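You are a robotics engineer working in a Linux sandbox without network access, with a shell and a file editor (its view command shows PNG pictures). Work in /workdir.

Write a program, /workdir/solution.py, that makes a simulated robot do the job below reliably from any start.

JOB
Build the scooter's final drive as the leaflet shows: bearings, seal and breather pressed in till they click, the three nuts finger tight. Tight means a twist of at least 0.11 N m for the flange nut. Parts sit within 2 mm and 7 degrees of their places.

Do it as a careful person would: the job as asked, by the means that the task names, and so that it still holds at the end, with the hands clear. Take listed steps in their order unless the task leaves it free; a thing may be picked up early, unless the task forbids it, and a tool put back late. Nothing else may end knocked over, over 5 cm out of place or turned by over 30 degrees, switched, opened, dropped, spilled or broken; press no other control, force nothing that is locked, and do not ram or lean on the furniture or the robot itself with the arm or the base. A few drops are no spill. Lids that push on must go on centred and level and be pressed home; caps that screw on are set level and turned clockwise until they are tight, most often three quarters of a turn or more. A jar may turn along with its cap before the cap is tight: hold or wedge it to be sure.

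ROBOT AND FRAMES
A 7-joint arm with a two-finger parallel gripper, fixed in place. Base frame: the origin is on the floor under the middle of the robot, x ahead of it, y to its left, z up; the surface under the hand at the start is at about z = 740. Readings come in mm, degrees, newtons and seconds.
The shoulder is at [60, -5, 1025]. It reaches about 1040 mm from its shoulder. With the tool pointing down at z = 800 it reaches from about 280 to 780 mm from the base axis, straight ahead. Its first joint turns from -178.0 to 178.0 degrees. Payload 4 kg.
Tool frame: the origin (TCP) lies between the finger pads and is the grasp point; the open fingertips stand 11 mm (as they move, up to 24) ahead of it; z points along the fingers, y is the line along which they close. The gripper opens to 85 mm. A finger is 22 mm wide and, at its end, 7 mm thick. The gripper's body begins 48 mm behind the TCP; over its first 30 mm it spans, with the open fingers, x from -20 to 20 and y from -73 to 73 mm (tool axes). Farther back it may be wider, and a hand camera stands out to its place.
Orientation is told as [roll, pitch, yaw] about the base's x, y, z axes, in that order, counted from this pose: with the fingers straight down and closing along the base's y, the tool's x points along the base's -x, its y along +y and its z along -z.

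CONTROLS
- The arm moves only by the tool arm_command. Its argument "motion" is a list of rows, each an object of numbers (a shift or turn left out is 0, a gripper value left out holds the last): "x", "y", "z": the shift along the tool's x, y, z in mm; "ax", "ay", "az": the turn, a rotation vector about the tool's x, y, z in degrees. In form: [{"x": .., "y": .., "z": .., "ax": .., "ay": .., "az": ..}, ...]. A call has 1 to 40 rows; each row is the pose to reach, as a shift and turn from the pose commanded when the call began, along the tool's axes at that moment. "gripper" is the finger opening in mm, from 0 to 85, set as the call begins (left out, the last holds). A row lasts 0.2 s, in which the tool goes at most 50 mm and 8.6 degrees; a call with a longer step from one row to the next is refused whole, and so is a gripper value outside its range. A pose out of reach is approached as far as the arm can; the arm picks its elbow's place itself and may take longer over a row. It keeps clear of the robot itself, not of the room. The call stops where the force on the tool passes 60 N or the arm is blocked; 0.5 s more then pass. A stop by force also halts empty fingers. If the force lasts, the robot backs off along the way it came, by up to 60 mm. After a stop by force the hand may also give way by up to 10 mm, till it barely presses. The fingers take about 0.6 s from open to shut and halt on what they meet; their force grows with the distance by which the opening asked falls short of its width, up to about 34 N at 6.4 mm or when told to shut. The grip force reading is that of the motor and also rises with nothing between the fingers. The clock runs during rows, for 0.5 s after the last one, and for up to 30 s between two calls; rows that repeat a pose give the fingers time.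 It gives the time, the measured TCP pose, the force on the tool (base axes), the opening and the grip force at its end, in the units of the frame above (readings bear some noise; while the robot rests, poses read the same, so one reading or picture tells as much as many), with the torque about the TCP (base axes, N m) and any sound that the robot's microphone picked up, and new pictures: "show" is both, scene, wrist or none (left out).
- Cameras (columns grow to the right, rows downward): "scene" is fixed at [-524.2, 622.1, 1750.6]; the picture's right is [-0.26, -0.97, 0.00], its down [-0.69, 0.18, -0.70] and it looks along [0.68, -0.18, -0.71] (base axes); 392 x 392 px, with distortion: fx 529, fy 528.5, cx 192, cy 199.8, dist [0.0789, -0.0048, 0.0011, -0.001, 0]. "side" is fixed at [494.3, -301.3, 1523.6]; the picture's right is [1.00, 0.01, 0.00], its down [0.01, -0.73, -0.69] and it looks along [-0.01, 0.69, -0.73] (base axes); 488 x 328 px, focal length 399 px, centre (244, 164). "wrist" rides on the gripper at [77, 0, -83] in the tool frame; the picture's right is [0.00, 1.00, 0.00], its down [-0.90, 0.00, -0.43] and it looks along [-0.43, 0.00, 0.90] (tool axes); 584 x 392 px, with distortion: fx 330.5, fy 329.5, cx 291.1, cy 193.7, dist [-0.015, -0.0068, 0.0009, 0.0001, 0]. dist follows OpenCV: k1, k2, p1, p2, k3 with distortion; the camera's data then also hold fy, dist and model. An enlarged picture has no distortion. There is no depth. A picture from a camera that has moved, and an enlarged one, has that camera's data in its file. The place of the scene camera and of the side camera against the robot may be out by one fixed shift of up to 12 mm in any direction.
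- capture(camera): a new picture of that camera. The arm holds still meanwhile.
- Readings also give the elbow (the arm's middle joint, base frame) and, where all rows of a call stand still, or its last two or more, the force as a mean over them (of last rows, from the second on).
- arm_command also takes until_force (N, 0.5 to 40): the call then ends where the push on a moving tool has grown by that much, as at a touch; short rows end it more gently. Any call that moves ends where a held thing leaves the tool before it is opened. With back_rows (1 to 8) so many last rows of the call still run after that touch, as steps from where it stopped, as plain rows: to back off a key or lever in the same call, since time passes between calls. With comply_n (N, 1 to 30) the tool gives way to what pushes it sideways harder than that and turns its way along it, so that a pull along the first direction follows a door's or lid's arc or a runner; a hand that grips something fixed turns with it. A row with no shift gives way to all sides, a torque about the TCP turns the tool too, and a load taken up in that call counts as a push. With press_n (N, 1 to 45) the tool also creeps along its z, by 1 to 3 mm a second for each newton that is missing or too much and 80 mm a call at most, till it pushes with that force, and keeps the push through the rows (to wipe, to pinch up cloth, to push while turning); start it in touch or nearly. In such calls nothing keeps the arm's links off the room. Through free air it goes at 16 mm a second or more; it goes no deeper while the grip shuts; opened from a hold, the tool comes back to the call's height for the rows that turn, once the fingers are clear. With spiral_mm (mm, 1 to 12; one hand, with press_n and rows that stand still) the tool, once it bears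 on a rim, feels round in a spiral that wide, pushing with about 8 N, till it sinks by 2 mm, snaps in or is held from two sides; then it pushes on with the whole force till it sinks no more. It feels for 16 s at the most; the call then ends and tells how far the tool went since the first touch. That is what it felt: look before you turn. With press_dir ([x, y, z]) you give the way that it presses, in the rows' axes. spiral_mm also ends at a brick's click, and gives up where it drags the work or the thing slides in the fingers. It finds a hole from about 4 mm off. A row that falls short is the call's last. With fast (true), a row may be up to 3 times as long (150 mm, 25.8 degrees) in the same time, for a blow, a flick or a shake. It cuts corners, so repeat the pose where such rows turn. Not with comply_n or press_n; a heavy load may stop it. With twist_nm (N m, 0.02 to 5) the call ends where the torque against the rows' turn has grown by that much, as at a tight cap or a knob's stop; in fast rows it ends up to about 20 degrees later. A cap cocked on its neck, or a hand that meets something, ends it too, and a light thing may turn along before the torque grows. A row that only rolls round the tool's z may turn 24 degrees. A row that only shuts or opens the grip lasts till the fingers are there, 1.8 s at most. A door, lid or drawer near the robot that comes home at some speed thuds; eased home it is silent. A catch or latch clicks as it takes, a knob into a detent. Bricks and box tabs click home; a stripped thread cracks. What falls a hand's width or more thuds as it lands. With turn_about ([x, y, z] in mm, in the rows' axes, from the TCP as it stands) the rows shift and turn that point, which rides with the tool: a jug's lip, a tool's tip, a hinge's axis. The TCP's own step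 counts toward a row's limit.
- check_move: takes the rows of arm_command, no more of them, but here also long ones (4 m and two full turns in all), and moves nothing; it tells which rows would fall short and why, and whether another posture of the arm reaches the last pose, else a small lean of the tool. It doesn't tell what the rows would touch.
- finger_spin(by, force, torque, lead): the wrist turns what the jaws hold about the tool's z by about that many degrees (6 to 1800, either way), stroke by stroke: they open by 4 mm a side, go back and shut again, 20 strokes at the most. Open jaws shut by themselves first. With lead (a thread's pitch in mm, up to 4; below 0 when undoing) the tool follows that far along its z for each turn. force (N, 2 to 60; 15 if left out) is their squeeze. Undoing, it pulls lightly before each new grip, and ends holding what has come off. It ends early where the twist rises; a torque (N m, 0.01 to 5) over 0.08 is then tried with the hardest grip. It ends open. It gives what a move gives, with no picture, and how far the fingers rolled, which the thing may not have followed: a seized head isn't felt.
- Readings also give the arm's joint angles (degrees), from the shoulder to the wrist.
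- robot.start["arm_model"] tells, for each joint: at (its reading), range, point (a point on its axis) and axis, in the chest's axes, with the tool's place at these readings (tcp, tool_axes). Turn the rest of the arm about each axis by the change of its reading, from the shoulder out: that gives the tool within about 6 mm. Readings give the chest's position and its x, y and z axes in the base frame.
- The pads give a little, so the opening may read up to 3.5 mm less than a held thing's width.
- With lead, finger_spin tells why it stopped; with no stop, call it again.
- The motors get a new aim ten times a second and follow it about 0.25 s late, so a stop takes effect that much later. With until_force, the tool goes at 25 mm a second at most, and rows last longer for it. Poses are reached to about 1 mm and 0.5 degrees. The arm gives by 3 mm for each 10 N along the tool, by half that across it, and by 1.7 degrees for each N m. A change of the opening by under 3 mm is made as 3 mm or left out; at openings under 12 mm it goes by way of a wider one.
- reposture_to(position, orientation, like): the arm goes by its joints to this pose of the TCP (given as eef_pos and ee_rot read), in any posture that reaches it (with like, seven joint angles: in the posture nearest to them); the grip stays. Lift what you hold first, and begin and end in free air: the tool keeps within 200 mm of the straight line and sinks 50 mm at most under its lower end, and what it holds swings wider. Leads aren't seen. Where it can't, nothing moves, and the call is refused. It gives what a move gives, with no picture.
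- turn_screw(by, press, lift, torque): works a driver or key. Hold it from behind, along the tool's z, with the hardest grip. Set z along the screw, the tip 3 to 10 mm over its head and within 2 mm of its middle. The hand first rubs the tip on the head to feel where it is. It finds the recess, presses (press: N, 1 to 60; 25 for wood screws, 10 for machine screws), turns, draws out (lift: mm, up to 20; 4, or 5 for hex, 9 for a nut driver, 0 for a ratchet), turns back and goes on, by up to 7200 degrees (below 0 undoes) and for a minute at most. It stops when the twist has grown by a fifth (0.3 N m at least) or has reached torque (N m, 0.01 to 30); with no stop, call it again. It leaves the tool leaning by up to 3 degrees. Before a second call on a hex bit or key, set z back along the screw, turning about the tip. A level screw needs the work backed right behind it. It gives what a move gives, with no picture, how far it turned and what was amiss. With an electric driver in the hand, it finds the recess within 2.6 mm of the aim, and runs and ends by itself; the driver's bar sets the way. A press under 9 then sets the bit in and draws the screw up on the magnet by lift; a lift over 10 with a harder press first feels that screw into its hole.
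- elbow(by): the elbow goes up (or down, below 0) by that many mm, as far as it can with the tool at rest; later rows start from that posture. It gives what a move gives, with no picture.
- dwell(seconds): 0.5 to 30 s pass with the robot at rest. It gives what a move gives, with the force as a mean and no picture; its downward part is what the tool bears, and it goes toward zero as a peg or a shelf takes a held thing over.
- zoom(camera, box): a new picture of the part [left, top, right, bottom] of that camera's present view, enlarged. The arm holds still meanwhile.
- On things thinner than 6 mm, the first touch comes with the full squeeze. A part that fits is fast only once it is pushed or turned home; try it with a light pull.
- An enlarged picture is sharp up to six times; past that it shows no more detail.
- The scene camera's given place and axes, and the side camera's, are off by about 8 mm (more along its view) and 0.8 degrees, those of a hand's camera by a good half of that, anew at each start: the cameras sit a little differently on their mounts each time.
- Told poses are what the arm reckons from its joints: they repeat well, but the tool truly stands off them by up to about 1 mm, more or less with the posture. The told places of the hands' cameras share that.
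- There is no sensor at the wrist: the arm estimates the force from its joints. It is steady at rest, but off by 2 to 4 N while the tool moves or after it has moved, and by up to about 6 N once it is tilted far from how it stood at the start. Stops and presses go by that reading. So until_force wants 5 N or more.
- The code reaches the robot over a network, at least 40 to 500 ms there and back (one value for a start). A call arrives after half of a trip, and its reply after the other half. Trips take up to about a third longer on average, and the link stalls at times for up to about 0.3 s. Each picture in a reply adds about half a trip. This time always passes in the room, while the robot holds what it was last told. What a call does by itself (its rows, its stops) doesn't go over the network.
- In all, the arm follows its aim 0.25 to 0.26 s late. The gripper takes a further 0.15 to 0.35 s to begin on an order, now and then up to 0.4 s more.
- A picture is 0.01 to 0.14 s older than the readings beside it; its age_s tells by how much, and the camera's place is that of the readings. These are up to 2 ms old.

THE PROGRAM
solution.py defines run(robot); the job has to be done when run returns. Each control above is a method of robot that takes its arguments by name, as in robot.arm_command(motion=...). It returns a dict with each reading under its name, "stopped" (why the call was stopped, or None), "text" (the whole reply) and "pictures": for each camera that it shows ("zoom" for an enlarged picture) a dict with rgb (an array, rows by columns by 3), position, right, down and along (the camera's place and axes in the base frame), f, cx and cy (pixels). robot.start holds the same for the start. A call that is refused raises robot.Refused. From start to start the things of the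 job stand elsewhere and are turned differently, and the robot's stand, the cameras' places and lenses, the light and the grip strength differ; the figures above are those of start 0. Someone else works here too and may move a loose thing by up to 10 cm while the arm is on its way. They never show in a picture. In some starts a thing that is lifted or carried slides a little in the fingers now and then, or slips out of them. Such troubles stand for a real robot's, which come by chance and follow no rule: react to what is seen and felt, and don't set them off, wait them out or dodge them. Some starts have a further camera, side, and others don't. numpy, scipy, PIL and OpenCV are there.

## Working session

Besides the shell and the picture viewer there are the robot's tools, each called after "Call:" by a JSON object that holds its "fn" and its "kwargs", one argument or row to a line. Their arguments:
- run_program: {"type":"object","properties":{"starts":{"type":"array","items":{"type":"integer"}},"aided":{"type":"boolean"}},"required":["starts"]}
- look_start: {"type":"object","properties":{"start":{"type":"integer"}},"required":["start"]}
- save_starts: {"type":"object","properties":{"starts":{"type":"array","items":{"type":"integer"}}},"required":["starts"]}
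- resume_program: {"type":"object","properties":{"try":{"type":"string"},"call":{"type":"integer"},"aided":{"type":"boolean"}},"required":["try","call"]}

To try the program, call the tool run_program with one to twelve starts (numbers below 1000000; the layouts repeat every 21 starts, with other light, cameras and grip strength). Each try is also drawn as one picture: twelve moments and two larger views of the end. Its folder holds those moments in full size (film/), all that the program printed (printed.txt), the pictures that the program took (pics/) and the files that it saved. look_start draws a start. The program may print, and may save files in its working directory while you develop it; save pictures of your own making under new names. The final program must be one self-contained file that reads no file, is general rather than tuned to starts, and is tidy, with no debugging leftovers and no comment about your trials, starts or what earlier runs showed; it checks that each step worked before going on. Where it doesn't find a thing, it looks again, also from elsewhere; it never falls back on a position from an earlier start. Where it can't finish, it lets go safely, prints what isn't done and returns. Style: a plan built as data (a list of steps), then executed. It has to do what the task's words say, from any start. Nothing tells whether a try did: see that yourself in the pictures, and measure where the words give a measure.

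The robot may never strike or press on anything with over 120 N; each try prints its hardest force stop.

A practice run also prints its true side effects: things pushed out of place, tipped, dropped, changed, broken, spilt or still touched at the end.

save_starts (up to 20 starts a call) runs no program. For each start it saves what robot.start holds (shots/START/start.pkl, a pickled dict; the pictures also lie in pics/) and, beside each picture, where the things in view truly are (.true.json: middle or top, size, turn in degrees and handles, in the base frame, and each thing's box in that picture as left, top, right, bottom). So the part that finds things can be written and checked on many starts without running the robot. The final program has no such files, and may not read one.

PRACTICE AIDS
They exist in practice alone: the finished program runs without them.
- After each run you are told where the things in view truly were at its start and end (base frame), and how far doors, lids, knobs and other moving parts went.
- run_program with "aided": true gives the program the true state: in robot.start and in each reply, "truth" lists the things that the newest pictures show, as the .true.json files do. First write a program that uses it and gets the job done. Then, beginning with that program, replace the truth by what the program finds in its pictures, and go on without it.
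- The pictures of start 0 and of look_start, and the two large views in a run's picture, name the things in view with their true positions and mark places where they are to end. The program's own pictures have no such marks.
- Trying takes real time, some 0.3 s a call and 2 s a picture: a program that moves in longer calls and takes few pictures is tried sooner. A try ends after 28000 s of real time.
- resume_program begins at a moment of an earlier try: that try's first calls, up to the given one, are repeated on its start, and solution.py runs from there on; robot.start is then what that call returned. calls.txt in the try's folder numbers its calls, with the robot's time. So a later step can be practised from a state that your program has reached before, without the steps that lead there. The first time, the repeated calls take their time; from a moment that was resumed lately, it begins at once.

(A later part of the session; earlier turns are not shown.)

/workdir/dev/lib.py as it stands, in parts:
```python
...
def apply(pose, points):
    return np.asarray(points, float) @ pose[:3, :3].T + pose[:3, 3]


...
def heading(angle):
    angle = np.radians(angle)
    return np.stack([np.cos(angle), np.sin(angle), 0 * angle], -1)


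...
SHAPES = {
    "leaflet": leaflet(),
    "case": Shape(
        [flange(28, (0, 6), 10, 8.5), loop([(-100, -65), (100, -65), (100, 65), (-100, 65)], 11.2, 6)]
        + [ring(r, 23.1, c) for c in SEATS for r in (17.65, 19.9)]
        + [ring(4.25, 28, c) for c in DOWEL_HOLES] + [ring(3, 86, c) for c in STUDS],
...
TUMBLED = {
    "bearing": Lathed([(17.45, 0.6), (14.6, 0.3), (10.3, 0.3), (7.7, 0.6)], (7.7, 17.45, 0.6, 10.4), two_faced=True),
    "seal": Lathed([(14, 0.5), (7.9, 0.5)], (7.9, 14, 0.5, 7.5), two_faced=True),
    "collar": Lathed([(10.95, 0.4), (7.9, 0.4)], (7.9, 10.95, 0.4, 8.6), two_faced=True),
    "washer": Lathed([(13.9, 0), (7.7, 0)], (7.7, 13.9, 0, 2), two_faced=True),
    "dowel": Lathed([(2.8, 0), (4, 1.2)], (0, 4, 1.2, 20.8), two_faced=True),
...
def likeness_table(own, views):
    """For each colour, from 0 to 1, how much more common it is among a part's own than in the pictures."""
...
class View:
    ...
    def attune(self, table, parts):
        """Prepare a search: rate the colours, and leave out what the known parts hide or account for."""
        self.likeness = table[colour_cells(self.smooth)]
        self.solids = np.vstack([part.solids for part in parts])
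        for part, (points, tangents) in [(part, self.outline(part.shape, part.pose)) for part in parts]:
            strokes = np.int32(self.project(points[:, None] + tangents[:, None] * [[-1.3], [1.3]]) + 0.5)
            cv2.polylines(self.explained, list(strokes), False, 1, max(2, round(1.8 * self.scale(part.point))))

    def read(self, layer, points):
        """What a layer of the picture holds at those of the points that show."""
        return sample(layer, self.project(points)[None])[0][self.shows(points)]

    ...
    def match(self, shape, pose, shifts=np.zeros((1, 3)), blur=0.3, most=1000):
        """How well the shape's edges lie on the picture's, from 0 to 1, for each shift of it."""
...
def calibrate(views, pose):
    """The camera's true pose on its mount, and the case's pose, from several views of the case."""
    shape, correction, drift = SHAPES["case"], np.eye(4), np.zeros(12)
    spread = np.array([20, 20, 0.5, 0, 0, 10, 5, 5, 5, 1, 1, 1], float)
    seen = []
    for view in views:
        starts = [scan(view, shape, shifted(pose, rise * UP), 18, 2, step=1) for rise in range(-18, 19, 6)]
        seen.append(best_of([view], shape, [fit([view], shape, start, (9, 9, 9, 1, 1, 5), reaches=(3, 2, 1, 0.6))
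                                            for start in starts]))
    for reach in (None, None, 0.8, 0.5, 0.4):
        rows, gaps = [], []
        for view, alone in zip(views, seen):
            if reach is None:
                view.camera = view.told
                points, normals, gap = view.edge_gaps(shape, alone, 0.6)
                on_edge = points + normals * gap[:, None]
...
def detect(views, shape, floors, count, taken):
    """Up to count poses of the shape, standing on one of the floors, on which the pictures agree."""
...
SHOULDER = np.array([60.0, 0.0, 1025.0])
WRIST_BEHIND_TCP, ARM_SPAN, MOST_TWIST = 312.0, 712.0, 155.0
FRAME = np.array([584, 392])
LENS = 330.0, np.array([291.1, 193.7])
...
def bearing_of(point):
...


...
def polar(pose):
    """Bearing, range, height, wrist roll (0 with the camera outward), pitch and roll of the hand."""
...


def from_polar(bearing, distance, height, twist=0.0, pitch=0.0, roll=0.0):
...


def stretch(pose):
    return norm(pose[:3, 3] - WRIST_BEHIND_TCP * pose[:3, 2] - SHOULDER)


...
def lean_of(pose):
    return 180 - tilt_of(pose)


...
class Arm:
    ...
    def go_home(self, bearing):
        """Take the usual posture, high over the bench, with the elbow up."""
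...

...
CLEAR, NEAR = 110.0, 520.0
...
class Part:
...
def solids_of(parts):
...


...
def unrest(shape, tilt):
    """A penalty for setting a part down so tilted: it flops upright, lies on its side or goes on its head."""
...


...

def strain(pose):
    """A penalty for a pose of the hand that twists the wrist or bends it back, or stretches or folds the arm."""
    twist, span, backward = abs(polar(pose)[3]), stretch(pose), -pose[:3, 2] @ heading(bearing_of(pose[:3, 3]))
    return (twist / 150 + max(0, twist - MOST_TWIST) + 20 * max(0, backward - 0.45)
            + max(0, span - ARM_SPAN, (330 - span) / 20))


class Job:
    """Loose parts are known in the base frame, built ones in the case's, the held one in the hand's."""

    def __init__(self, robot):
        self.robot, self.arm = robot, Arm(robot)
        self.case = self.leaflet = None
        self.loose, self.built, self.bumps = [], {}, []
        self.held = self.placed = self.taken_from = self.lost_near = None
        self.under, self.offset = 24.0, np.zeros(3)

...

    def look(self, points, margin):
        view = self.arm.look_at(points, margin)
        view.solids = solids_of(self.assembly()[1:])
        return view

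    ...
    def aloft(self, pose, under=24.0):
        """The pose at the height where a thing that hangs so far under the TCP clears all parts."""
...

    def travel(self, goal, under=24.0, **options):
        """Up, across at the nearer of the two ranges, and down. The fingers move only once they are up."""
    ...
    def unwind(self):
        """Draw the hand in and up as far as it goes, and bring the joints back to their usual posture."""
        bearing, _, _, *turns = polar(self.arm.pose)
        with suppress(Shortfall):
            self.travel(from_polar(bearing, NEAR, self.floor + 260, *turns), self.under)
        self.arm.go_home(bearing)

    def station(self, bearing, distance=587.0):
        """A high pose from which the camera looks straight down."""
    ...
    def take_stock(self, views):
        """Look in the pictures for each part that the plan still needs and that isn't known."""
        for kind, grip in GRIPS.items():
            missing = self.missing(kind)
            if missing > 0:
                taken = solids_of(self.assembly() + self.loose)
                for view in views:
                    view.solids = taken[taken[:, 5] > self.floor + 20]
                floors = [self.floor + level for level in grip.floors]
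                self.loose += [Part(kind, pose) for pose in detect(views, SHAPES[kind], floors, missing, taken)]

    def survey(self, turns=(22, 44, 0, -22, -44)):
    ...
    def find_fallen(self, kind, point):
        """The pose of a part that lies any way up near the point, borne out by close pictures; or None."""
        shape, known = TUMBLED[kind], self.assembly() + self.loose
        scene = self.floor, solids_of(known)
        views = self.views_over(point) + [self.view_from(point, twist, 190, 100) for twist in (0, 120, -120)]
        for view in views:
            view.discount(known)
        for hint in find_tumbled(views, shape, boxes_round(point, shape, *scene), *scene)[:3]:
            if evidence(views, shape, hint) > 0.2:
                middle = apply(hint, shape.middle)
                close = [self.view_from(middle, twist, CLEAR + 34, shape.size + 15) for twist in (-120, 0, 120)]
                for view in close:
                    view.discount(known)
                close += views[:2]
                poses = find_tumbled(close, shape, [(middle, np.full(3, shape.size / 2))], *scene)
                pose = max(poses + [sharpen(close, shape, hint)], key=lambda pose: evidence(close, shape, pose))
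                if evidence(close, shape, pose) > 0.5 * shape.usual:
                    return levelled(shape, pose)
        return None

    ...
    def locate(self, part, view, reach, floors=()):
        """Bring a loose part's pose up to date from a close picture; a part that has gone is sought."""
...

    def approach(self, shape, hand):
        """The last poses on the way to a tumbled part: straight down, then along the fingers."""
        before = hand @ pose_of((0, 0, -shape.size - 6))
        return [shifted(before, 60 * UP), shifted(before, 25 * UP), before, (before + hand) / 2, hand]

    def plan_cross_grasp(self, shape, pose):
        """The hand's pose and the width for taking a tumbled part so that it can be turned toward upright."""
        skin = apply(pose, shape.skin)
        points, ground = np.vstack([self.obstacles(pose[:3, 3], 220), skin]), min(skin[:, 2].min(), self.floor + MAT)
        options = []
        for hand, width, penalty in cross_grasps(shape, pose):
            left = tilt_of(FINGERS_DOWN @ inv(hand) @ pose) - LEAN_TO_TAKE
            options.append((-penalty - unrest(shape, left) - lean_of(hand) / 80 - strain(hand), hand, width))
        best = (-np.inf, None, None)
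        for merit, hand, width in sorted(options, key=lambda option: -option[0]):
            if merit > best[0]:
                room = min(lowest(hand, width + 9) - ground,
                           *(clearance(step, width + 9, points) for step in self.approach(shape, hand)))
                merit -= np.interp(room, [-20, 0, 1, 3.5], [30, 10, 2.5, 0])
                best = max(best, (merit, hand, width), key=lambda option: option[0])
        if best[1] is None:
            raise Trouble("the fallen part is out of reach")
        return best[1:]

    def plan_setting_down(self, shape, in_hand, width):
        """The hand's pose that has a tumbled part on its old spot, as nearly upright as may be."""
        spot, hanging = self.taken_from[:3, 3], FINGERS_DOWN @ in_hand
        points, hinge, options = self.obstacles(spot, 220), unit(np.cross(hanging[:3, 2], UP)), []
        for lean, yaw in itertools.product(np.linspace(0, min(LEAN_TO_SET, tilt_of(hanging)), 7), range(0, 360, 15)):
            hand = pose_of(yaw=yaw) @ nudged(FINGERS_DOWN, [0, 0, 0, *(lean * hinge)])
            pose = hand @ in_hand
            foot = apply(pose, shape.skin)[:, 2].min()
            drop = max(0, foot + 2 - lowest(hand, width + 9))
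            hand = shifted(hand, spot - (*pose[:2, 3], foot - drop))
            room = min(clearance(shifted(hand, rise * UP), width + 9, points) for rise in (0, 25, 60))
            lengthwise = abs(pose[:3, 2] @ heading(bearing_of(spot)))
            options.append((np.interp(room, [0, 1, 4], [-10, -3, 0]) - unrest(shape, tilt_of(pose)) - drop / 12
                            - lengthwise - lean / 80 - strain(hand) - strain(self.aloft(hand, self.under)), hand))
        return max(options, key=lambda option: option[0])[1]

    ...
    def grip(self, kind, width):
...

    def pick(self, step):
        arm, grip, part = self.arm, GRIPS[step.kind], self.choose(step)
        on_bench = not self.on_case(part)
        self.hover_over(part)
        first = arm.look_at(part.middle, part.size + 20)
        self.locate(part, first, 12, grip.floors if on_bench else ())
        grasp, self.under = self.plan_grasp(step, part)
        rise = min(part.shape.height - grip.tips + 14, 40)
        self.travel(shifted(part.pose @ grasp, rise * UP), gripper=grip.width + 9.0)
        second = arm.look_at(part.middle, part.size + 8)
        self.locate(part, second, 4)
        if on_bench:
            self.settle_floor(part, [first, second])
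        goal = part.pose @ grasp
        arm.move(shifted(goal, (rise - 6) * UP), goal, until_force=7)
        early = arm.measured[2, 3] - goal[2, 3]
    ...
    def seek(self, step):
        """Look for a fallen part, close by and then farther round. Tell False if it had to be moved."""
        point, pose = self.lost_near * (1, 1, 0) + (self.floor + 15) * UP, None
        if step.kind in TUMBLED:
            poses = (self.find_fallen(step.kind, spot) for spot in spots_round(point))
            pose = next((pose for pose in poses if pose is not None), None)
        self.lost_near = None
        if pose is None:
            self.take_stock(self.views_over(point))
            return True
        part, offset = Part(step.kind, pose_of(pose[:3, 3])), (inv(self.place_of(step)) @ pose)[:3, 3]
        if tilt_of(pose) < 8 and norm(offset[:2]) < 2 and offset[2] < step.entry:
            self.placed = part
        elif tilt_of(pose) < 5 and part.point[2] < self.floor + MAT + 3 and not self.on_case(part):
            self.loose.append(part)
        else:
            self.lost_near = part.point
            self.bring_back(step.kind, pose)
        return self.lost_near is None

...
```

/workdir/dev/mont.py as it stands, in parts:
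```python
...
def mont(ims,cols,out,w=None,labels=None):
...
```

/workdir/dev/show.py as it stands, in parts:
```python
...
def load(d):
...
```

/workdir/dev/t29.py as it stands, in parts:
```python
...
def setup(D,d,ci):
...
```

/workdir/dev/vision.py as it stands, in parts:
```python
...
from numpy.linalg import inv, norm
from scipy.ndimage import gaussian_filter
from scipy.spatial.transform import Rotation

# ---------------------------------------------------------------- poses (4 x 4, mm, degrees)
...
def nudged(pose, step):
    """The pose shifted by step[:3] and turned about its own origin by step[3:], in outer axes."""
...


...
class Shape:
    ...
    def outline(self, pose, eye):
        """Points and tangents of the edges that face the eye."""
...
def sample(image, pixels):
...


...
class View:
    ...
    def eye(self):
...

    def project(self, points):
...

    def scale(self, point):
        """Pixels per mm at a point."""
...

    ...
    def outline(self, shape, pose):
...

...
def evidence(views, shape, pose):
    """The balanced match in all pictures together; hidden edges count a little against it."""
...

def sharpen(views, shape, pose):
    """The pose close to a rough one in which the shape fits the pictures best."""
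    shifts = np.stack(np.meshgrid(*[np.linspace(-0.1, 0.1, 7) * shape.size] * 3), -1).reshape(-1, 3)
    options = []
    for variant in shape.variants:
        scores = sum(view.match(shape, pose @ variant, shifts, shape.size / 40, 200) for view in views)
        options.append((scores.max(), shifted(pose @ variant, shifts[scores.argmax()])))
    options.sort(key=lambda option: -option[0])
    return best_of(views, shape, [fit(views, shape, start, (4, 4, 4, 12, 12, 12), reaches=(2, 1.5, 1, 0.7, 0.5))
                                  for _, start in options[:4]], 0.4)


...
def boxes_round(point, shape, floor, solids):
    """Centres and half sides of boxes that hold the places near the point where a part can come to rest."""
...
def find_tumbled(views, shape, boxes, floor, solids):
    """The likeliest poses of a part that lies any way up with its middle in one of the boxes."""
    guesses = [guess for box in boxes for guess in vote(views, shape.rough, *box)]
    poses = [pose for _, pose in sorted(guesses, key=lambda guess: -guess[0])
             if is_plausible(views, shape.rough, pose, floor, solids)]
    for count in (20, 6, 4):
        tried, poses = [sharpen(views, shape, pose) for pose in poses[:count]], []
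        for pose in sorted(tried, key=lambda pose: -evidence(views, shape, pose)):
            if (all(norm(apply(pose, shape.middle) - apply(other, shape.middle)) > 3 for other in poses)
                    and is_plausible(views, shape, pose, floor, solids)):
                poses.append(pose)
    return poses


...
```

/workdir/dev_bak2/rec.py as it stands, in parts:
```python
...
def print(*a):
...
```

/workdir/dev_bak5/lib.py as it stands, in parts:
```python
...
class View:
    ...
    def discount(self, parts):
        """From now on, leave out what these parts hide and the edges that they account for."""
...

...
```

```bash
cd /workdir; cat dev/t29.py; cat dev/x4.py; cat dev/build.py; cat dev/rec.py; ls; ls runs 2>/dev/null | tail
```

```text
"""offline: wide (+close) search with colour cue. args: run_start:case ..."""
from t27 import *
import time
def setup(D,d,ci):
    step,tr=info(d,ci);C=D['cases'][ci];st=D['states'][step];case=st['d']['case'];sh=TUMBLED[C['kind']]
    loose=[(a,b) for a,b in st['loose'] if (norm(C['solids'][:,:2]-b[:2,3],axis=1)<3).any() or a in('gasket',)]
    parts=[Part(*p) for p in [('case',case)]+[(a,case@b) for a,b in st['built'].values()]+loose]
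    first=[int(m) for m in re.findall(r'zoom pic (\d+)',open(d+'/trace.txt').read().split(f'=== step {step} ')[1])]
    e=[e for e in D['log'] if e['kind']==C['kind'] and e['views'][-1]>first[0] and len(e['views'])==1][0];v=view(D,e['views'][0]);v.solids=e['solids']
    own=v.read(v.smooth,apply(e['pose'],sh.body))
    V=[view(D,i) for i in C['views']];T=likeness_table(own,V)
    for v in V:v.attune(T,parts)
    return C,V,parts,tr,T
def like(V,sh,P): return np.concatenate([v.read(v.likeness,apply(P,sh.body)) for v in V]).mean()
def fmt(V,sh,R,tr):
    return ' '.join('%.2f/L%.2f/t%d'%(evidence(V,sh,P),like(V,sh,P),tilt_of(levelled(sh,P)))+('*' if any(norm(apply(P,sh.middle)-t[0])<5 for t in tr) else '') for P in R)
if __name__=='__main__':
  cur=None;ims=[]
  for a in sys.argv[1:]:
    d,ci=a.split(':');d='runs/'+d.replace('_','_start');ci=int(ci)
    if d!=cur: D=load(d);cur=d
    C,V,parts,tr,T=setup(D,d,ci);sh=TUMBLED[C['kind']];sc=C['floor'],solids_of(parts);t=time.time()
    R=find_tumbled(V,sh,C.get('boxes') or boxes_round(C['point'],sh,*sc),*sc)
    print(a,C['kind'],'%.0fs'%(time.time()-t),fmt(V,sh,R[:3],tr),'T',[t[1] for t in tr],flush=True)
    ims.append(cv2.cvtColor(np.uint8(V[2].likeness*255),cv2.COLOR_GRAY2RGB))
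  mont(ims,4,'pics/t_%s.png'%sys.argv[1].replace(':','_'),360)

# ---- deliberate drops; a recovered part is picked once more and put back
DROPS = {3: 1, 4: 1, 5: 1, 7: 1, 10: 1, 14: 1, 18: 1}
class Done(Exception): pass
def _drop(s, step):
    k = FULL.index(step); rng = np.random.default_rng(int(abs(s.case[0, 3]) * 1000) + 17 * k + DROPS.get(k, 0))
    if DROPS.get(k, 0) == 0:
        s.arm.lift(25); s.put_back(); raise Done
    DROPS[k] -= 1; share = rng.uniform(0.05, 0.9)
    spot = share * apply(s.case, step.place) + (1 - share) * s.taken_from[:3, 3] + rng.normal(0, 10, 3)
    lean = rng.choice([0, 15, 30]) if "shaft" in step.kind or step.kind == "dowel" else 80 if "gear" in step.kind else 60
    goal = from_polar(bearing_of(spot), min(range_of(spot), 620), s.floor + CLEAR + max(s.under, 50 * (lean > 0)), rng.choice([-90, 90]), lean)
    s.lean_over(goal); s.arm.fingers(GRIPS[step.kind].width + 25)
    trace("# DROP", step.kind, lean, np.round(apply(inv(s.case), spot)))
    raise Trouble("dropped")
Job.place = _drop
_do2 = Job.do
def _go(s, step):
    try: _do2(s, step)
    except Done: trace("# RECOVERED")
    except (Trouble, KeyError) as e:
        trace("# FAILED", step.name, e); _print("FAILED", step.name); s.held = s.placed = s.lost_near = None; s.get_clear()
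Job.do = _go
TRIES = 6
_spots = spots_round
def spots_round(point): return _spots(point)[:7]
Job.plan_placing = lambda s, step, held, under: (0, 0)
"""build.py 'steps' [run_dir|-] [extra.py] : development build"""
import sys,pickle,base64,zlib
cfg=dict(steps=list(eval(sys.argv[1])))
if len(sys.argv)>2 and sys.argv[2]!='-':
    st=pickle.load(open(sys.argv[2]+'/log.pkl','rb'))['states'][cfg['steps'][0]]
    cfg['state']=base64.b64encode(zlib.compress(pickle.dumps(st))).decode();cfg['call']=st['call'];print('resume at call',st['call'])
src=''.join(open(f'/workdir/dev/{n}.py').read() for n in('vision','arm','job'))
open('/workdir/dev/lib.py','w').write(src)
open('/workdir/solution.py','w').write(src+f'\nCFG={cfg!r}\n'+open('/workdir/dev/rec.py').read()+(open(sys.argv[3]).read() if len(sys.argv)>3 else ''))


# ======== development recorder
import time; T0 = time.time()
import pickle, base64, zlib, traceback
np.set_printoptions(precision=2, suppress=True, linewidth=170)
LOG = []; PICS = []; OUT = open("trace.txt", "w"); NCALL = [CFG.get("call", 0)]
_print = print
def trace(*a): _print(*a, file=OUT); OUT.flush()
class Spy:
    def __init__(s, r): s.r = r; s.start = r.start; s.Refused = r.Refused
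    def __getattr__(s, n):
        def f(**kw):
            r = getattr(s.r, n)(**kw); NCALL[0] += 1
            o = {k: (np.round(v, 2).tolist() if k != "show" and k != "camera" else v) for k, v in kw.items() if k not in ("motion", "press_dir")}
            if n == "zoom":
                s.truth = r.get("truth"); trace(NCALL[0], "zoom pic", len(PICS))
            elif "eef_pos" in r:
                extra = [l for l in r["text"].split("\n") if l.split(":")[0] not in ("time_s", "eef_pos", "ee_rot", "contact_force", "torque", "opening", "gripper_force", "joint angles", "elbow", "chest position", "chest axes", "mean force", "stops so far", "joints allow a turn about the tool's z of")]
                trace(NCALL[0], "%ds" % (time.time() - T0), n[:3], len(kw.get("motion", [])), o, "t", r["time_s"], r["eef_pos"], r["ee_rot"], "F", r["contact_force"], "w", r["opening"], r["gripper_force"], "e", int(r["elbow"][2]), r["torque"][2] if n[:3] == "fin" else "", "|".join(extra).replace("the force on the tool changed by as much as was asked; the commanded pose now lies on the row's line, as far along as the tool got", "FORCE"))
            return r
        return f
_vinit = View.__init__
def vinit(s, picture, opening, correction):
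    _vinit(s, picture, opening, correction); s.idx = len(PICS)
    PICS.append(dict(picture, rgb=cv2.imencode(".webp", np.asarray(picture["rgb"]), [cv2.IMWRITE_WEBP_QUALITY, 101])[1], opening=opening, correction=correction, truth=getattr(SPY[0], "__dict__", {}).get("truth")))
View.__init__ = vinit
_fit = fit
def fit(views, shape, pose, *a, **k):
    out = _fit(views, shape, pose, *a, **k)
    kind = ([n for n, x in SHAPES.items() if x is shape] + [None])[0]
    if not QUIET[0]:
        LOG.append(dict(views=[v.idx for v in views], kind=kind, start=pose, pose=out, solids=views[-1].solids))
        trace("   fit", kind, [v.idx for v in views], out[:3, 3], "d", out[:3, 3] - pose[:3, 3], "yaw %.1f tilt %.1f" % (yaw_of(out), tilt_of(out)), "q %.2f" % views[-1].match(shape, out)[0])
    return out
QUIET = [False]; SPY = [None]
KIND = {'gear case on its stand':'case','dark countershaft':'countershaft','long output shaft':'output shaft','golden input shaft':'input shaft','large final gear':'large gear','smaller counter gear':'small gear','bronze collar':'collar','countershaft washer':'washer','case dowel':'dowel','green case gasket':'gasket','gear case cover':'cover','ball bearing':'bearing','flange nut':'nut','oil seal':'seal','red breather cap':'breather'}
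def state(job):
    d = {k: v for k, v in job.__dict__.items() if k not in ("robot", "arm", "loose", "built", "held", "placed")}
    return dict(d=d, loose=[(p.kind, p.pose) for p in job.loose], built={k: (p.kind, p.pose) for k, p in job.built.items()}, cor=job.arm.correction, call=NCALL[0])
def hook(cls, name, quiet=False, tell=None):
    old = getattr(cls, name)
    def new(s, *a, **k):
        q = QUIET[0]; QUIET[0] = q or quiet; t = time.process_time()
        try: out = old(s, *a, **k)
        finally: QUIET[0] = q
        if tell: trace("#", name, tell(s, a, out), "cpu %.0f" % (time.process_time() - t) if quiet else "")
        return out
    setattr(cls, name, new)
hook(Job, "take_stock", True, lambda s, a, o: [(p.kind, np.round(p.point).tolist()) for p in s.loose if p.kind == NOW[0].kind])
hook(Job, "lower", tell=lambda s, a, o: round(o, 1))
hook(Job, "gauge", tell=lambda s, a, o: (round(o, 1), s.arm.clicked))
hook(Job, "sight_stud", tell=lambda s, a, o: s.offset)
def truth_of(kind):
    return [(t["centre"], t["tilt"]) for t in getattr(SPY[0], "__dict__", {}).get("truth") or [] if KIND.get(t["name"]) == kind]
def told(sh, P): return np.round(apply(P, sh.middle), 1).tolist(), round(tilt_of(levelled(sh, P)))
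_find = find_tumbled; CASES = []
def find_tumbled(views, shape, boxes, floor, solids):
    boxes = list(boxes); t = time.process_time(); R = _find(views, shape, boxes, floor, solids)
    if len(boxes) == 1: return R
    CASES.append(dict(views=[v.idx for v in views], kind=NOW[0].kind, boxes=boxes, floor=floor, solids=solids, found=R))
    trace("# tumbled", len(CASES) - 1, CASES[-1]["views"], "cpu %.0f" % (time.process_time() - t), [(round(float(evidence(views, shape, P)), 2), *told(shape, P)) for P in R[:3]], "truth", truth_of(NOW[0].kind))
    return R
_evidence = evidence
import sys
def evidence(views, shape, pose):
    q = _evidence(views, shape, pose)
    if views[0].idx > views[-1].idx and sys._getframe(1).f_code.co_name == "find_fallen": trace("# close", [v.idx for v in views], round(q, 2), *told(shape, pose))
    return q
hook(Job, "find_fallen", True, lambda s, a, o: None if o is None else (told(TUMBLED[a[0]], o), "case", np.round(apply(inv(s.case) @ o, TUMBLED[a[0]].middle)).tolist()))
hook(Job, "plan_cross_grasp", True, lambda s, a, o: (polar(o[0]).round(), o[1], "room %.1f" % clearance(o[0], o[1] + 9, s.obstacles(o[0][:3, 3], 220)), "low %.1f" % (lowest(o[0], o[1] + 9) - s.floor)))
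hook(Job, "plan_setting_down", True, lambda s, a, o: (polar(o).round(), "tilt", round(tilt_of(o @ a[1]))))
NOW = [PLAN[0]]; S = {}; FULL = list(PLAN)
def tinit(s, text):
    Exception.__init__(s, text); trace("# TROUBLE", text); _print(FULL.index(NOW[0]), text[:60])
Trouble.__init__ = tinit
_ready, _do, _run = Job.get_ready, Job.do, run
def ready(job):
    if "state" in CFG:
        st = pickle.loads(zlib.decompress(base64.b64decode(CFG["state"]))); job.__dict__.update(st["d"]); job.arm.correction = st["cor"]
        job.loose = [Part(*p) for p in st["loose"]]; job.built = {k: Part(*p) for k, p in st["built"].items()}
    else:
        QUIET[0] = True; _ready(job); QUIET[0] = False
        trace("stock", len(job.loose), job.leaflet is not None, job.arm.correction[:3, 3], job.case[:3, 3])
def do(job, step):
    k = FULL.index(step)
    if k in CFG["steps"]:
        NOW[0] = step; S[k] = state(job); trace("=== step", k, step.name, "from call", NCALL[0]); _do(job, step); S[k + 1] = state(job)
Job.get_ready, Job.do = ready, do
def run(robot):
    robot = SPY[0] = Spy(robot)
    try: _run(robot)
    except Exception as e: trace(traceback.format_exc()); _print("CRASH", repr(e)[:150])
    finally: pickle.dump(dict(cases=CASES, log=LOG, pics=PICS, states=S), open("log.pkl", "wb"))
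dev
dev_bak1
dev_bak2
dev_bak3
dev_bak4
dev_bak5
pics
runs
shots
solution.py
start0
022_start6
022_start7
022_start8
022_start9
023_start12
023_start13
023_start14
023_start15
023_start16
023_start17
```

```bash
cd /workdir; python3 - <<'EOF'
import re
p='dev/arm.py';s=open(p).read()
s=s.replace('''WRIST_BEHIND_TCP, ARM_SPAN, MOST_TWIST = 312.0, 712.0, 155.0
''','''UPPER_ARM, FOREARM, WRIST_BEHIND_TCP = 420.0, 314.0, 312.0
ARM_SPAN, MOST_TWIST = 712.0, 155.0
''')
s=s.replace('''def stretch(pose):
    return norm(pose[:3, 3] - WRIST_BEHIND_TCP * pose[:3, 2] - SHOULDER)
''','''def wrist_of(pose):
    return pose[:3, 3] - WRIST_BEHIND_TCP * pose[:3, 2]


def stretch(pose):
    return norm(wrist_of(pose) - SHOULDER)


def wrist_bend(pose):
    """How much lower than the forearm the fingers point, with the elbow up."""
    wrist, span = wrist_of(pose), stretch(pose)
    forearm = (np.arcsin((wrist[2] - SHOULDER[2]) / span)
               - np.arccos(min((span ** 2 + FOREARM ** 2 - UPPER_ARM ** 2) / (2 * span * FOREARM), 1)))
    return np.degrees(forearm - np.arctan2(pose[2, 2], pose[:3, 2] @ heading(bearing_of(wrist))))


def strain(pose):
    """A penalty for a pose of the hand that twists the wrist, bends it too little or too much, or is too far."""
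    twist = abs(polar(pose)[3])
    return (twist / 150 + max(0, twist - MOST_TWIST) + max(0, abs(wrist_bend(pose) - 60) - 48) / 2
            + max(0, stretch(pose) - ARM_SPAN))
''')
open(p,'w').write(s)
p='dev/job.py';s=open(p).read()
a=s.index('def strain(pose):');b=s.index('class Job:')
s=s[:a]+s[b:]
s=s.replace("self.loose, self.built, self.bumps = [], {}, []","self.loose, self.built, self.colours, self.bumps = [], {}, {}, []")
s=s.replace('''    def look(self, points, margin):''','''    def note_colour(self, part, view):
        """Keep the colours in which the part shows, to know it by if it should fall."""
        if part.kind in TUMBLED:
            colours = view.read(view.smooth, apply(part.pose, TUMBLED[part.kind].body))
            if len(colours) > 50:
                self.colours[part.kind] = colours

    def look(self, points, margin):''')
s=s.replace('''                self.loose += [Part(kind, pose) for pose in detect(views, SHAPES[kind], floors, missing, taken)]
''','''                for pose in detect(views, SHAPES[kind], floors, missing, taken):
                    self.loose.append(Part(kind, pose))
                    self.note_colour(self.loose[-1], max(views, key=lambda view: view.match(SHAPES[kind], pose)[0]))
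''')
s=s.replace('''        self.locate(part, first, 12, grip.floors if on_bench else ())
''','''        self.locate(part, first, 12, grip.floors if on_bench else ())
        self.note_colour(part, first)
''')
s=s.replace('''        for view in views:
            view.discount(known)
''','''        table = likeness_table(self.colours[kind], views)
        for view in views:
            view.attune(table, known)
''').replace("view.discount(known)","view.attune(table, known)")
s=s.replace("if step.kind in TUMBLED:\n            poses","if step.kind in self.colours:\n            poses")
s=s.replace('''        """Draw the hand in and up as far as it goes, and bring the joints back to their usual posture."""
        bearing, _, _, *turns = polar(self.arm.pose)
        with suppress(Shortfall):
            self.travel(from_polar(bearing, NEAR, self.floor + 260, *turns), self.under)
        self.arm.go_home(bearing)
''','''        """Draw the hand in and up as far as it goes, and bring the joints back to their usual posture."""
        bearing, _, _, twist, *_ = polar(self.arm.pose)
        with suppress(Shortfall):
            self.travel(from_polar(bearing, NEAR, self.floor + 260, twist), self.under)
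        with suppress(Trouble):
            self.arm.go_home(bearing)
''')
s=s.replace('''            options.append((-penalty - unrest(shape, left) - lean_of(hand) / 80 - strain(hand), hand, width))''','''            options.append((-penalty - unrest(shape, left) - lean_of(hand) / 80 - self.strain_at(hand), hand, width))''')
s=s.replace("- lengthwise - lean / 80 - strain(hand) - strain(self.aloft(hand, self.under)), hand))","- lengthwise - lean / 80 - self.strain_at(hand), hand))")
s=s.replace('''    def approach(self, shape, hand):''','''    def strain_at(self, hand):
        """The greater strain of a pose of the hand and of the pose aloft from which it is reached."""
        return max(strain(hand), strain(self.aloft(hand, self.under)))

    def approach(self, shape, hand):''')
open(p,'w').write(s)
EOF
python3 dev/build.py "range(0,19)"; python3 dev/lint.py dev/lib.py; cat dev/t22.py; cat dev/t27.py
(cd /workdir; timeout 1500 python3 dev/t29.py 022_4:0 022_10:0 022_10:6 022_10:11 022_6:2 022_6:12 > /tmp/r1.txt 2>&1 &) ; (timeout 1500 python3 dev/t29.py 022_8:3 022_7:3 021_0:1 022_11:22 023_12:25 023_15:18 > /tmp/r2.txt 2>&1 &)
```

```text
undefined set()
unused ['run']
Lathed {'radius', 'solids'}
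long lines [] lines 1869
from show import *
D=pickle.load(open('runs/019_start35/log.pkl','rb'));st=D['states'][5]
j=Job.__new__(Job);j.__dict__.update(st['d']);j.loose=[Part(*p) for p in st['loose']];j.built={k:Part(*p) for k,p in st['built'].items()}
g=[p for p in j.loose if p.kind=='large gear'][0];j.loose.remove(g);j.taken_from=g.pose;sh=TUMBLED['large gear'];j.under=24+sh.size
P=levelled(sh,pose_of((392.8,314.1,762),0,180))
for r in range(3):
    t=time.time();h,w=j.plan_cross_grasp(sh,P);t1=time.time();ih=inv(h)@P;G=j.plan_setting_down(sh,ih,w)
    print('tilt',tilt_of(P).round(),polar(h).round(),w,'room',clearance(h,w+9,j.obstacles(h[:3,3],220)).round(1),'low',(lowest(h,w+9)-j.floor).round(1),'->',polar(G).round(),tilt_of(G@ih).round(),'low',(lowest(G,w+9)-j.floor).round(1),'%.1f %.1f'%(t1-t,time.time()-t1))
    P=levelled(sh,G@ih)
from z1 import *
import re
def info(d,ci):
    for l in open(d+'/trace.txt'):
        l=l.replace('np.float64','')
        if l.startswith('=== step'): step=int(l.split()[2])
        elif l.startswith(f'# tumbled {ci} '): return step,eval(l.split('truth')[1])
if __name__=='__main__':
    ims=[]
    for a in sys.argv[1:]:
        s,ci=a.split(':');d=f'runs/023_start{s}';D=load(d);D['log']=[];C=D['cases'][int(ci)];step,tr=info(d,ci);print(a,C['kind'],tr)
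        sh=TUMBLED[C['kind']];c=C['boxes'][len(C['boxes'])//2][0];t=min(tr,key=lambda t:norm(t[0]-c))
        ims+=[crop(D,i,t[0],sh.size*1.5+5,250) for i in C['views'][1:4]]
    mont(ims,6,'pics/t.png')
```

```bash
sleep 200; cat /tmp/r1.txt /tmp/r2.txt
```

```text
022_4:0 bearing 28s 0.61/L0.41/t89* 0.33/L0.43/t18 0.27/L0.48/t16 T [0, 90, 0]
022_10:0 bearing 31s 0.78/L0.60/t35* 0.53/L0.61/t2 0.44/L0.60/t42 T [0, 35, 0]
022_10:6 small gear 20s 0.17/L0.49/t88 0.16/L0.59/t90 0.11/L0.56/t89 T [90]
022_10:11 nut 33s 0.64/L0.80/t96 0.59/L0.88/t76* 0.47/L0.84/t77* T [100]
022_6:2 large gear 28s 0.61/L0.80/t0* 0.16/L0.70/t17 0.05/L0.52/t52 T [0]
022_6:12 seal 24s 0.59/L0.85/t48 0.36/L0.82/t46 0.33/L0.80/t48 T []
022_8:3 large gear 19s 0.36/L0.78/t90* 0.13/L0.77/t90* 0.10/L0.32/t20 T [90]
022_7:3 collar 25s 0.80/L0.59/t1* 0.63/L0.50/t16* T [1]
021_0:1 large gear 47s 0.57/L0.78/t4* 0.25/L0.71/t30 0.17/L0.66/t50 T [4]
022_11:22 seal 27s  T []
023_12:25 dowel 26s 0.31/L0.57/t88 0.21/L0.55/t38 0.21/L0.50/t86 T [90, 0]
023_15:18 dowel 21s 0.40/L0.43/t80 0.40/L0.56/t20 0.40/L0.53/t5 T [90, 0]
```

```bash
cd /workdir; cat dev/z1.py; cat dev/show.py; cat > dev/t30.py <<'EOF'
"""draw top hints on crops. args: run_start:case ..."""
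from t29 import *
ims=[];cur=None
for a in sys.argv[1:]:
    d,ci=a.split(':');d='runs/'+d.replace('_','_start');ci=int(ci)
    if d!=cur: D=load(d);cur=d
    C,V,parts,tr,T=setup(D,d,ci);sh=TUMBLED[C['kind']];sc=C['floor'],solids_of(parts)
    R=find_tumbled(V,sh,C.get('boxes') or boxes_round(C['point'],sh,*sc),*sc)
    print(a,C['kind'],[(round(evidence(V,sh,P),2),apply(P,sh.middle).round().tolist()) for P in R[:3]],tr)
    bx=C.get('boxes');c=bx[len(bx)//2][0] if bx else C['point']
    t=np.array(min(tr,key=lambda t:norm(t[0]-c))[0]) if tr else apply(R[0],sh.middle)
    for v in V:
        im=np.uint8(v.image).copy();m=v.project(t);r=(sh.size*1.5+8)*v.scale(t);k=125/r
        M=np.array([[k,0,125-k*m[0]],[0,k,125-k*m[1]]]);o=cv2.warpAffine(im,M,(250,250),flags=cv2.INTER_CUBIC)
        if R:
            for p in v.project(v.outline(sh,R[0])[0]): q=M@[*p,1];cv2.circle(o,(int(q[0]),int(q[1])),1,(255,0,0),-1)
        ims.append(o)
mont(ims,5,'pics/t.png')
EOF
python3 dev/t30.py 022_10:6 022_6:12 023_12:25 023_15:18 023_12:13
```

```text
from show import *
def crop(d,i,pt,half,size=600,items=None):
    D=d if isinstance(d,dict) else load(d);v=view(D,i);last={}
    for e in D['log']:
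        if i==e['views'][-1]: last[e['kind']]=e
    c=v.project(np.array(pt,float));h=half*v.scale(np.array(pt,float));k=size/2/h
    M=np.array([[k,0,size/2-c[0]*k],[0,k,size/2-c[1]*k]]);im=cv2.warpAffine(v.image.astype(np.uint8),M,(size,size),flags=cv2.INTER_CUBIC)
    for kind,e in last.items():
        v.solids=e['solids']
        for u,w in v.project(v.outline(SHAPES[kind],e['pose'])[0])@M[:,:2].T+M[:,2]: cv2.circle(im,(int(u*16),int(w*16)),22,(255,0,255),-1,cv2.LINE_AA,4)
    for P in items or []:
        for u,w in v.project(P)@M[:,:2].T+M[:,2]: cv2.circle(im,(int(u*16),int(w*16)),22,(0,255,0),-1,cv2.LINE_AA,4)
    return im
if __name__=='__main__':
    ims=[]
    for r,i,st in (('015',3,0),('015',4,0),('013',19,0),('015',10,1),('015',11,1),('015',18,2)):
        D=load(f'runs/{r}_start1');P=[e for e in D['log'] if e['views']==[i] and e['kind']=='cover'][-1]['pose']
        ims.append(crop(D,i,apply(P,(*STUDS[st],56)),28,items=[apply(P,ring(3,56.5,STUDS[st])[:,:3])]))
    mont(ims,3,'pics/t.png')
"""show.py run_dir 'pic indices' cols [width] [crop]: pictures with the last fits drawn"""
from tools import *
from lib import *
def load(d):
    D=pickle.load(open(d+'/log.pkl','rb'))
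    for p in D['pics']: p['rgb']=cv2.imdecode(p['rgb'],1)
    return D
def view(D,i):
    p=D['pics'][i];return View(p,p['opening'],p['correction'])
if __name__=='__main__':
    D=load(sys.argv[1]);n=len(D['pics']);idx=[i%n for i in eval(sys.argv[2]) if i<n];ims=[]
    for i in idx:
        v=view(D,i);last={}
        for e in D['log']:
            if i==e['views'][-1]: last[e['kind']]=e
        im=v.image.astype(np.uint8).copy()
        for k,e in last.items():
            v.solids=e['solids']
            for u,w in v.project(v.outline(SHAPES[k],e['pose'])[0]): cv2.circle(im,(int(round(u*16)),int(round(w*16))),12,(255,0,255) if k!='case' else (0,255,0),-1,cv2.LINE_AA,4)
        ims.append(im)
    mont(ims,int(sys.argv[3]),'pics/t.png',int(sys.argv[4]) if len(sys.argv)>4 else None,idx)
022_10:6 small gear [(np.float64(0.17), [503.0, 73.0, 785.0]), (np.float64(0.16), [506.0, 79.0, 768.0]), (np.float64(0.11), [510.0, 84.0, 769.0])] [([503.0, 79.0, 774.0], 90)]
022_6:12 seal [(np.float64(0.59), [375.0, 391.0, 766.0]), (np.float64(0.36), [376.0, 390.0, 760.0]), (np.float64(0.33), [373.0, 392.0, 772.0])] []
023_12:25 dowel [(np.float64(0.31), [587.0, 220.0, 752.0]), (np.float64(0.21), [590.0, 253.0, 753.0]), (np.float64(0.21), [584.0, 223.0, 761.0])] [([572.0, 222.0, 744.0], 90), ([663.0, -80.0, 755.0], 0)]
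023_15:18 dowel [(np.float64(0.4), [515.0, 336.0, 764.0]), (np.float64(0.4), [544.0, 338.0, 754.0]), (np.float64(0.4), [541.0, 334.0, 754.0])] [([15.0, 474.0, 744.0], 90), ([587.0, 57.0, 755.0], 0)]
023_12:13 large gear [(np.float64(0.12), [555.0, 90.0, 775.0]), (np.float64(0.08), [553.0, 83.0, 776.0]), (np.float64(0.02), [528.0, 93.0, 791.0])] [([553.0, 89.0, 778.0], 90)]
```

View /workdir/pics/t.png

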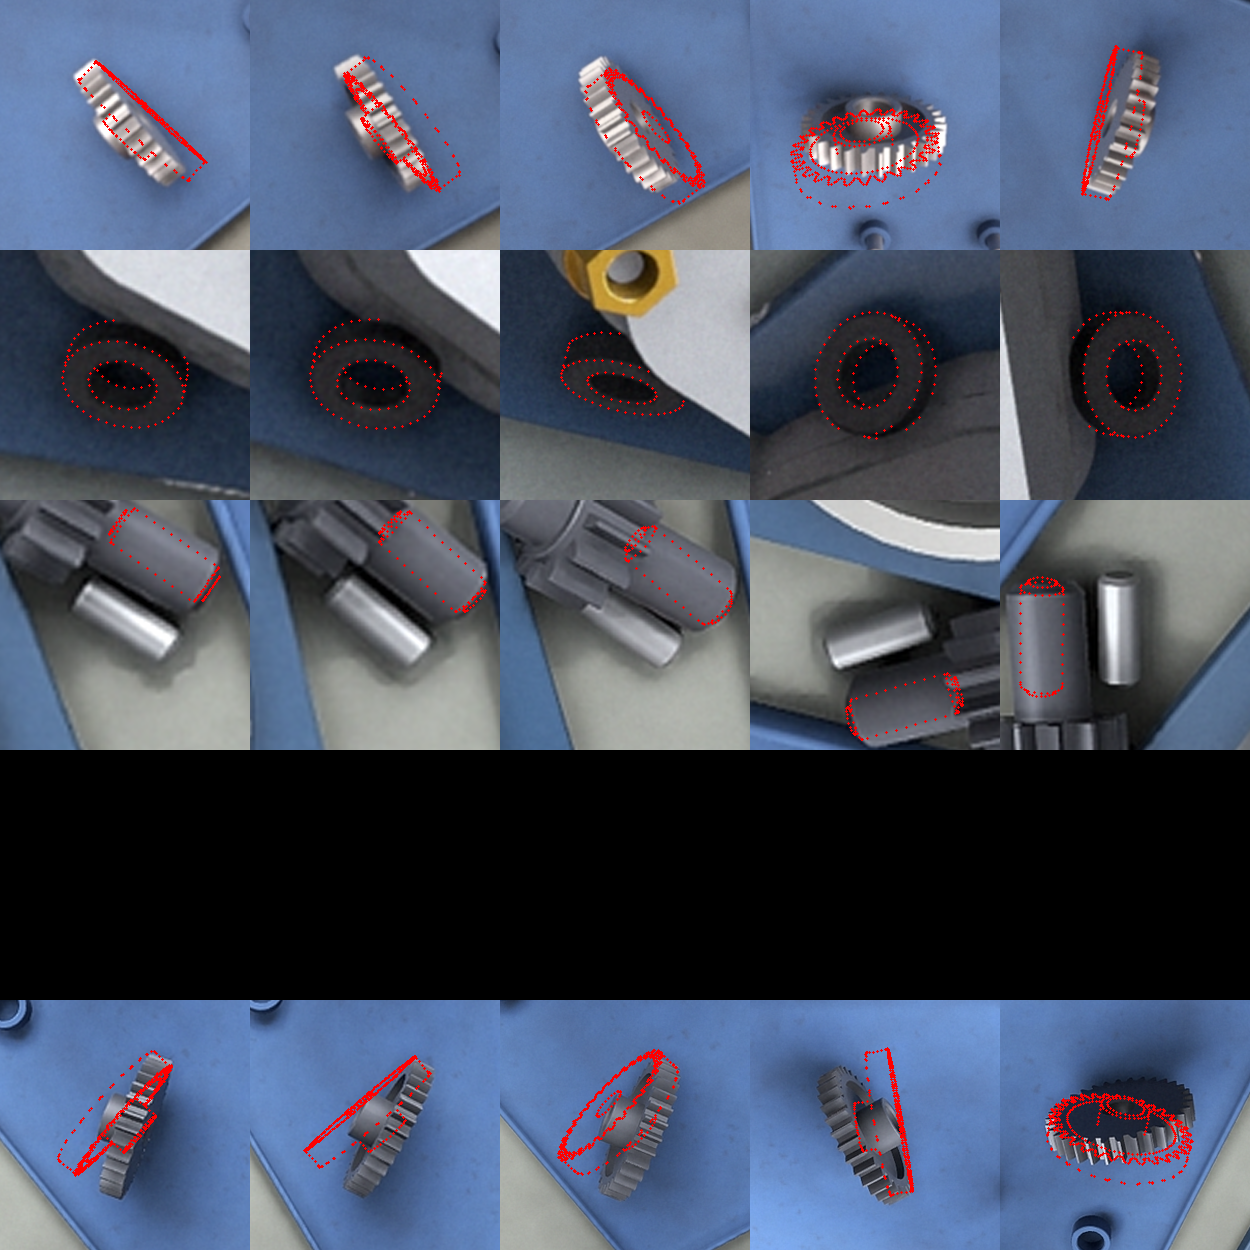

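```bash
cd /workdir; python3 - <<'EOF'
p='dev/vision.py';s=open(p).read()
s=s.replace("from scipy.ndimage import gaussian_filter\n","from scipy.ndimage import gaussian_filter\nfrom scipy.optimize import minimize\n")
s=s.replace('''def sharpen(views, shape, pose):''','''def fill(views, shape, pose):
    """The pose close to a rough one in which the shape is best filled with the part's colour."""
    def emptiness(step):
        body = apply(nudged(pose, step), shape.body)
        return -sum(sample(view.likeness, view.project(body)[None]).mean() for view in views)

    simplex = np.eye(7, 6) * np.repeat([shape.size / 5, 15], 3)
    options = {"initial_simplex": simplex, "xatol": 0.3, "fatol": 0.01}
    return nudged(pose, minimize(emptiness, simplex[-1], method="Nelder-Mead", options=options).x)


def sharpen(views, shape, pose):''')
s=s.replace('''    for count in (20, 6, 4):
''','''    poses = [fill(views, shape.rough, pose) for pose in poses[:5]] + poses
    for count in (24, 6, 4):
''')
open(p,'w').write(s)
EOF
python3 dev/build.py "range(0,19)"; (python3 dev/t29.py 022_8:3 023_16:26 022_10:11 022_4:0 > /tmp/r1.txt 2>&1 &); python3 dev/t30.py 022_10:6 023_12:13 023_16:26 022_8:3; cat /tmp/r1.txt
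```

```text
022_10:6 small gear [(np.float64(0.45), [502.0, 79.0, 774.0]), (np.float64(0.17), [503.0, 73.0, 785.0]), (np.float64(0.16), [506.0, 79.0, 768.0])] [([503.0, 79.0, 774.0], 90)]
023_12:13 large gear [(np.float64(0.45), [554.0, 88.0, 779.0]), (np.float64(0.12), [555.0, 90.0, 775.0]), (np.float64(0.08), [553.0, 83.0, 776.0])] [([553.0, 89.0, 778.0], 90)]
023_16:26 large gear [(np.float64(0.47), [517.0, 174.0, 778.0]), (np.float64(0.12), [522.0, 174.0, 772.0]), (np.float64(0.08), [512.0, 178.0, 776.0])] [([517.0, 173.0, 778.0], 90)]
022_8:3 large gear [(np.float64(0.36), [505.0, 112.0, 777.0]), (np.float64(0.13), [508.0, 111.0, 777.0]), (np.float64(0.1), [601.0, 29.0, 760.0])] [([505.0, 112.0, 778.0], 90)]
022_8:3 large gear 17s 0.36/L0.78/t90* 0.13/L0.77/t90* 0.10/L0.32/t20 T [90]
023_16:26 large gear 20s 0.47/L0.75/t90* 0.12/L0.38/t92 0.08/L0.46/t71 T [90]
022_10:11 nut 28s 0.65/L0.80/t96 0.59/L0.88/t76* 0.47/L0.84/t77* T [100]
```

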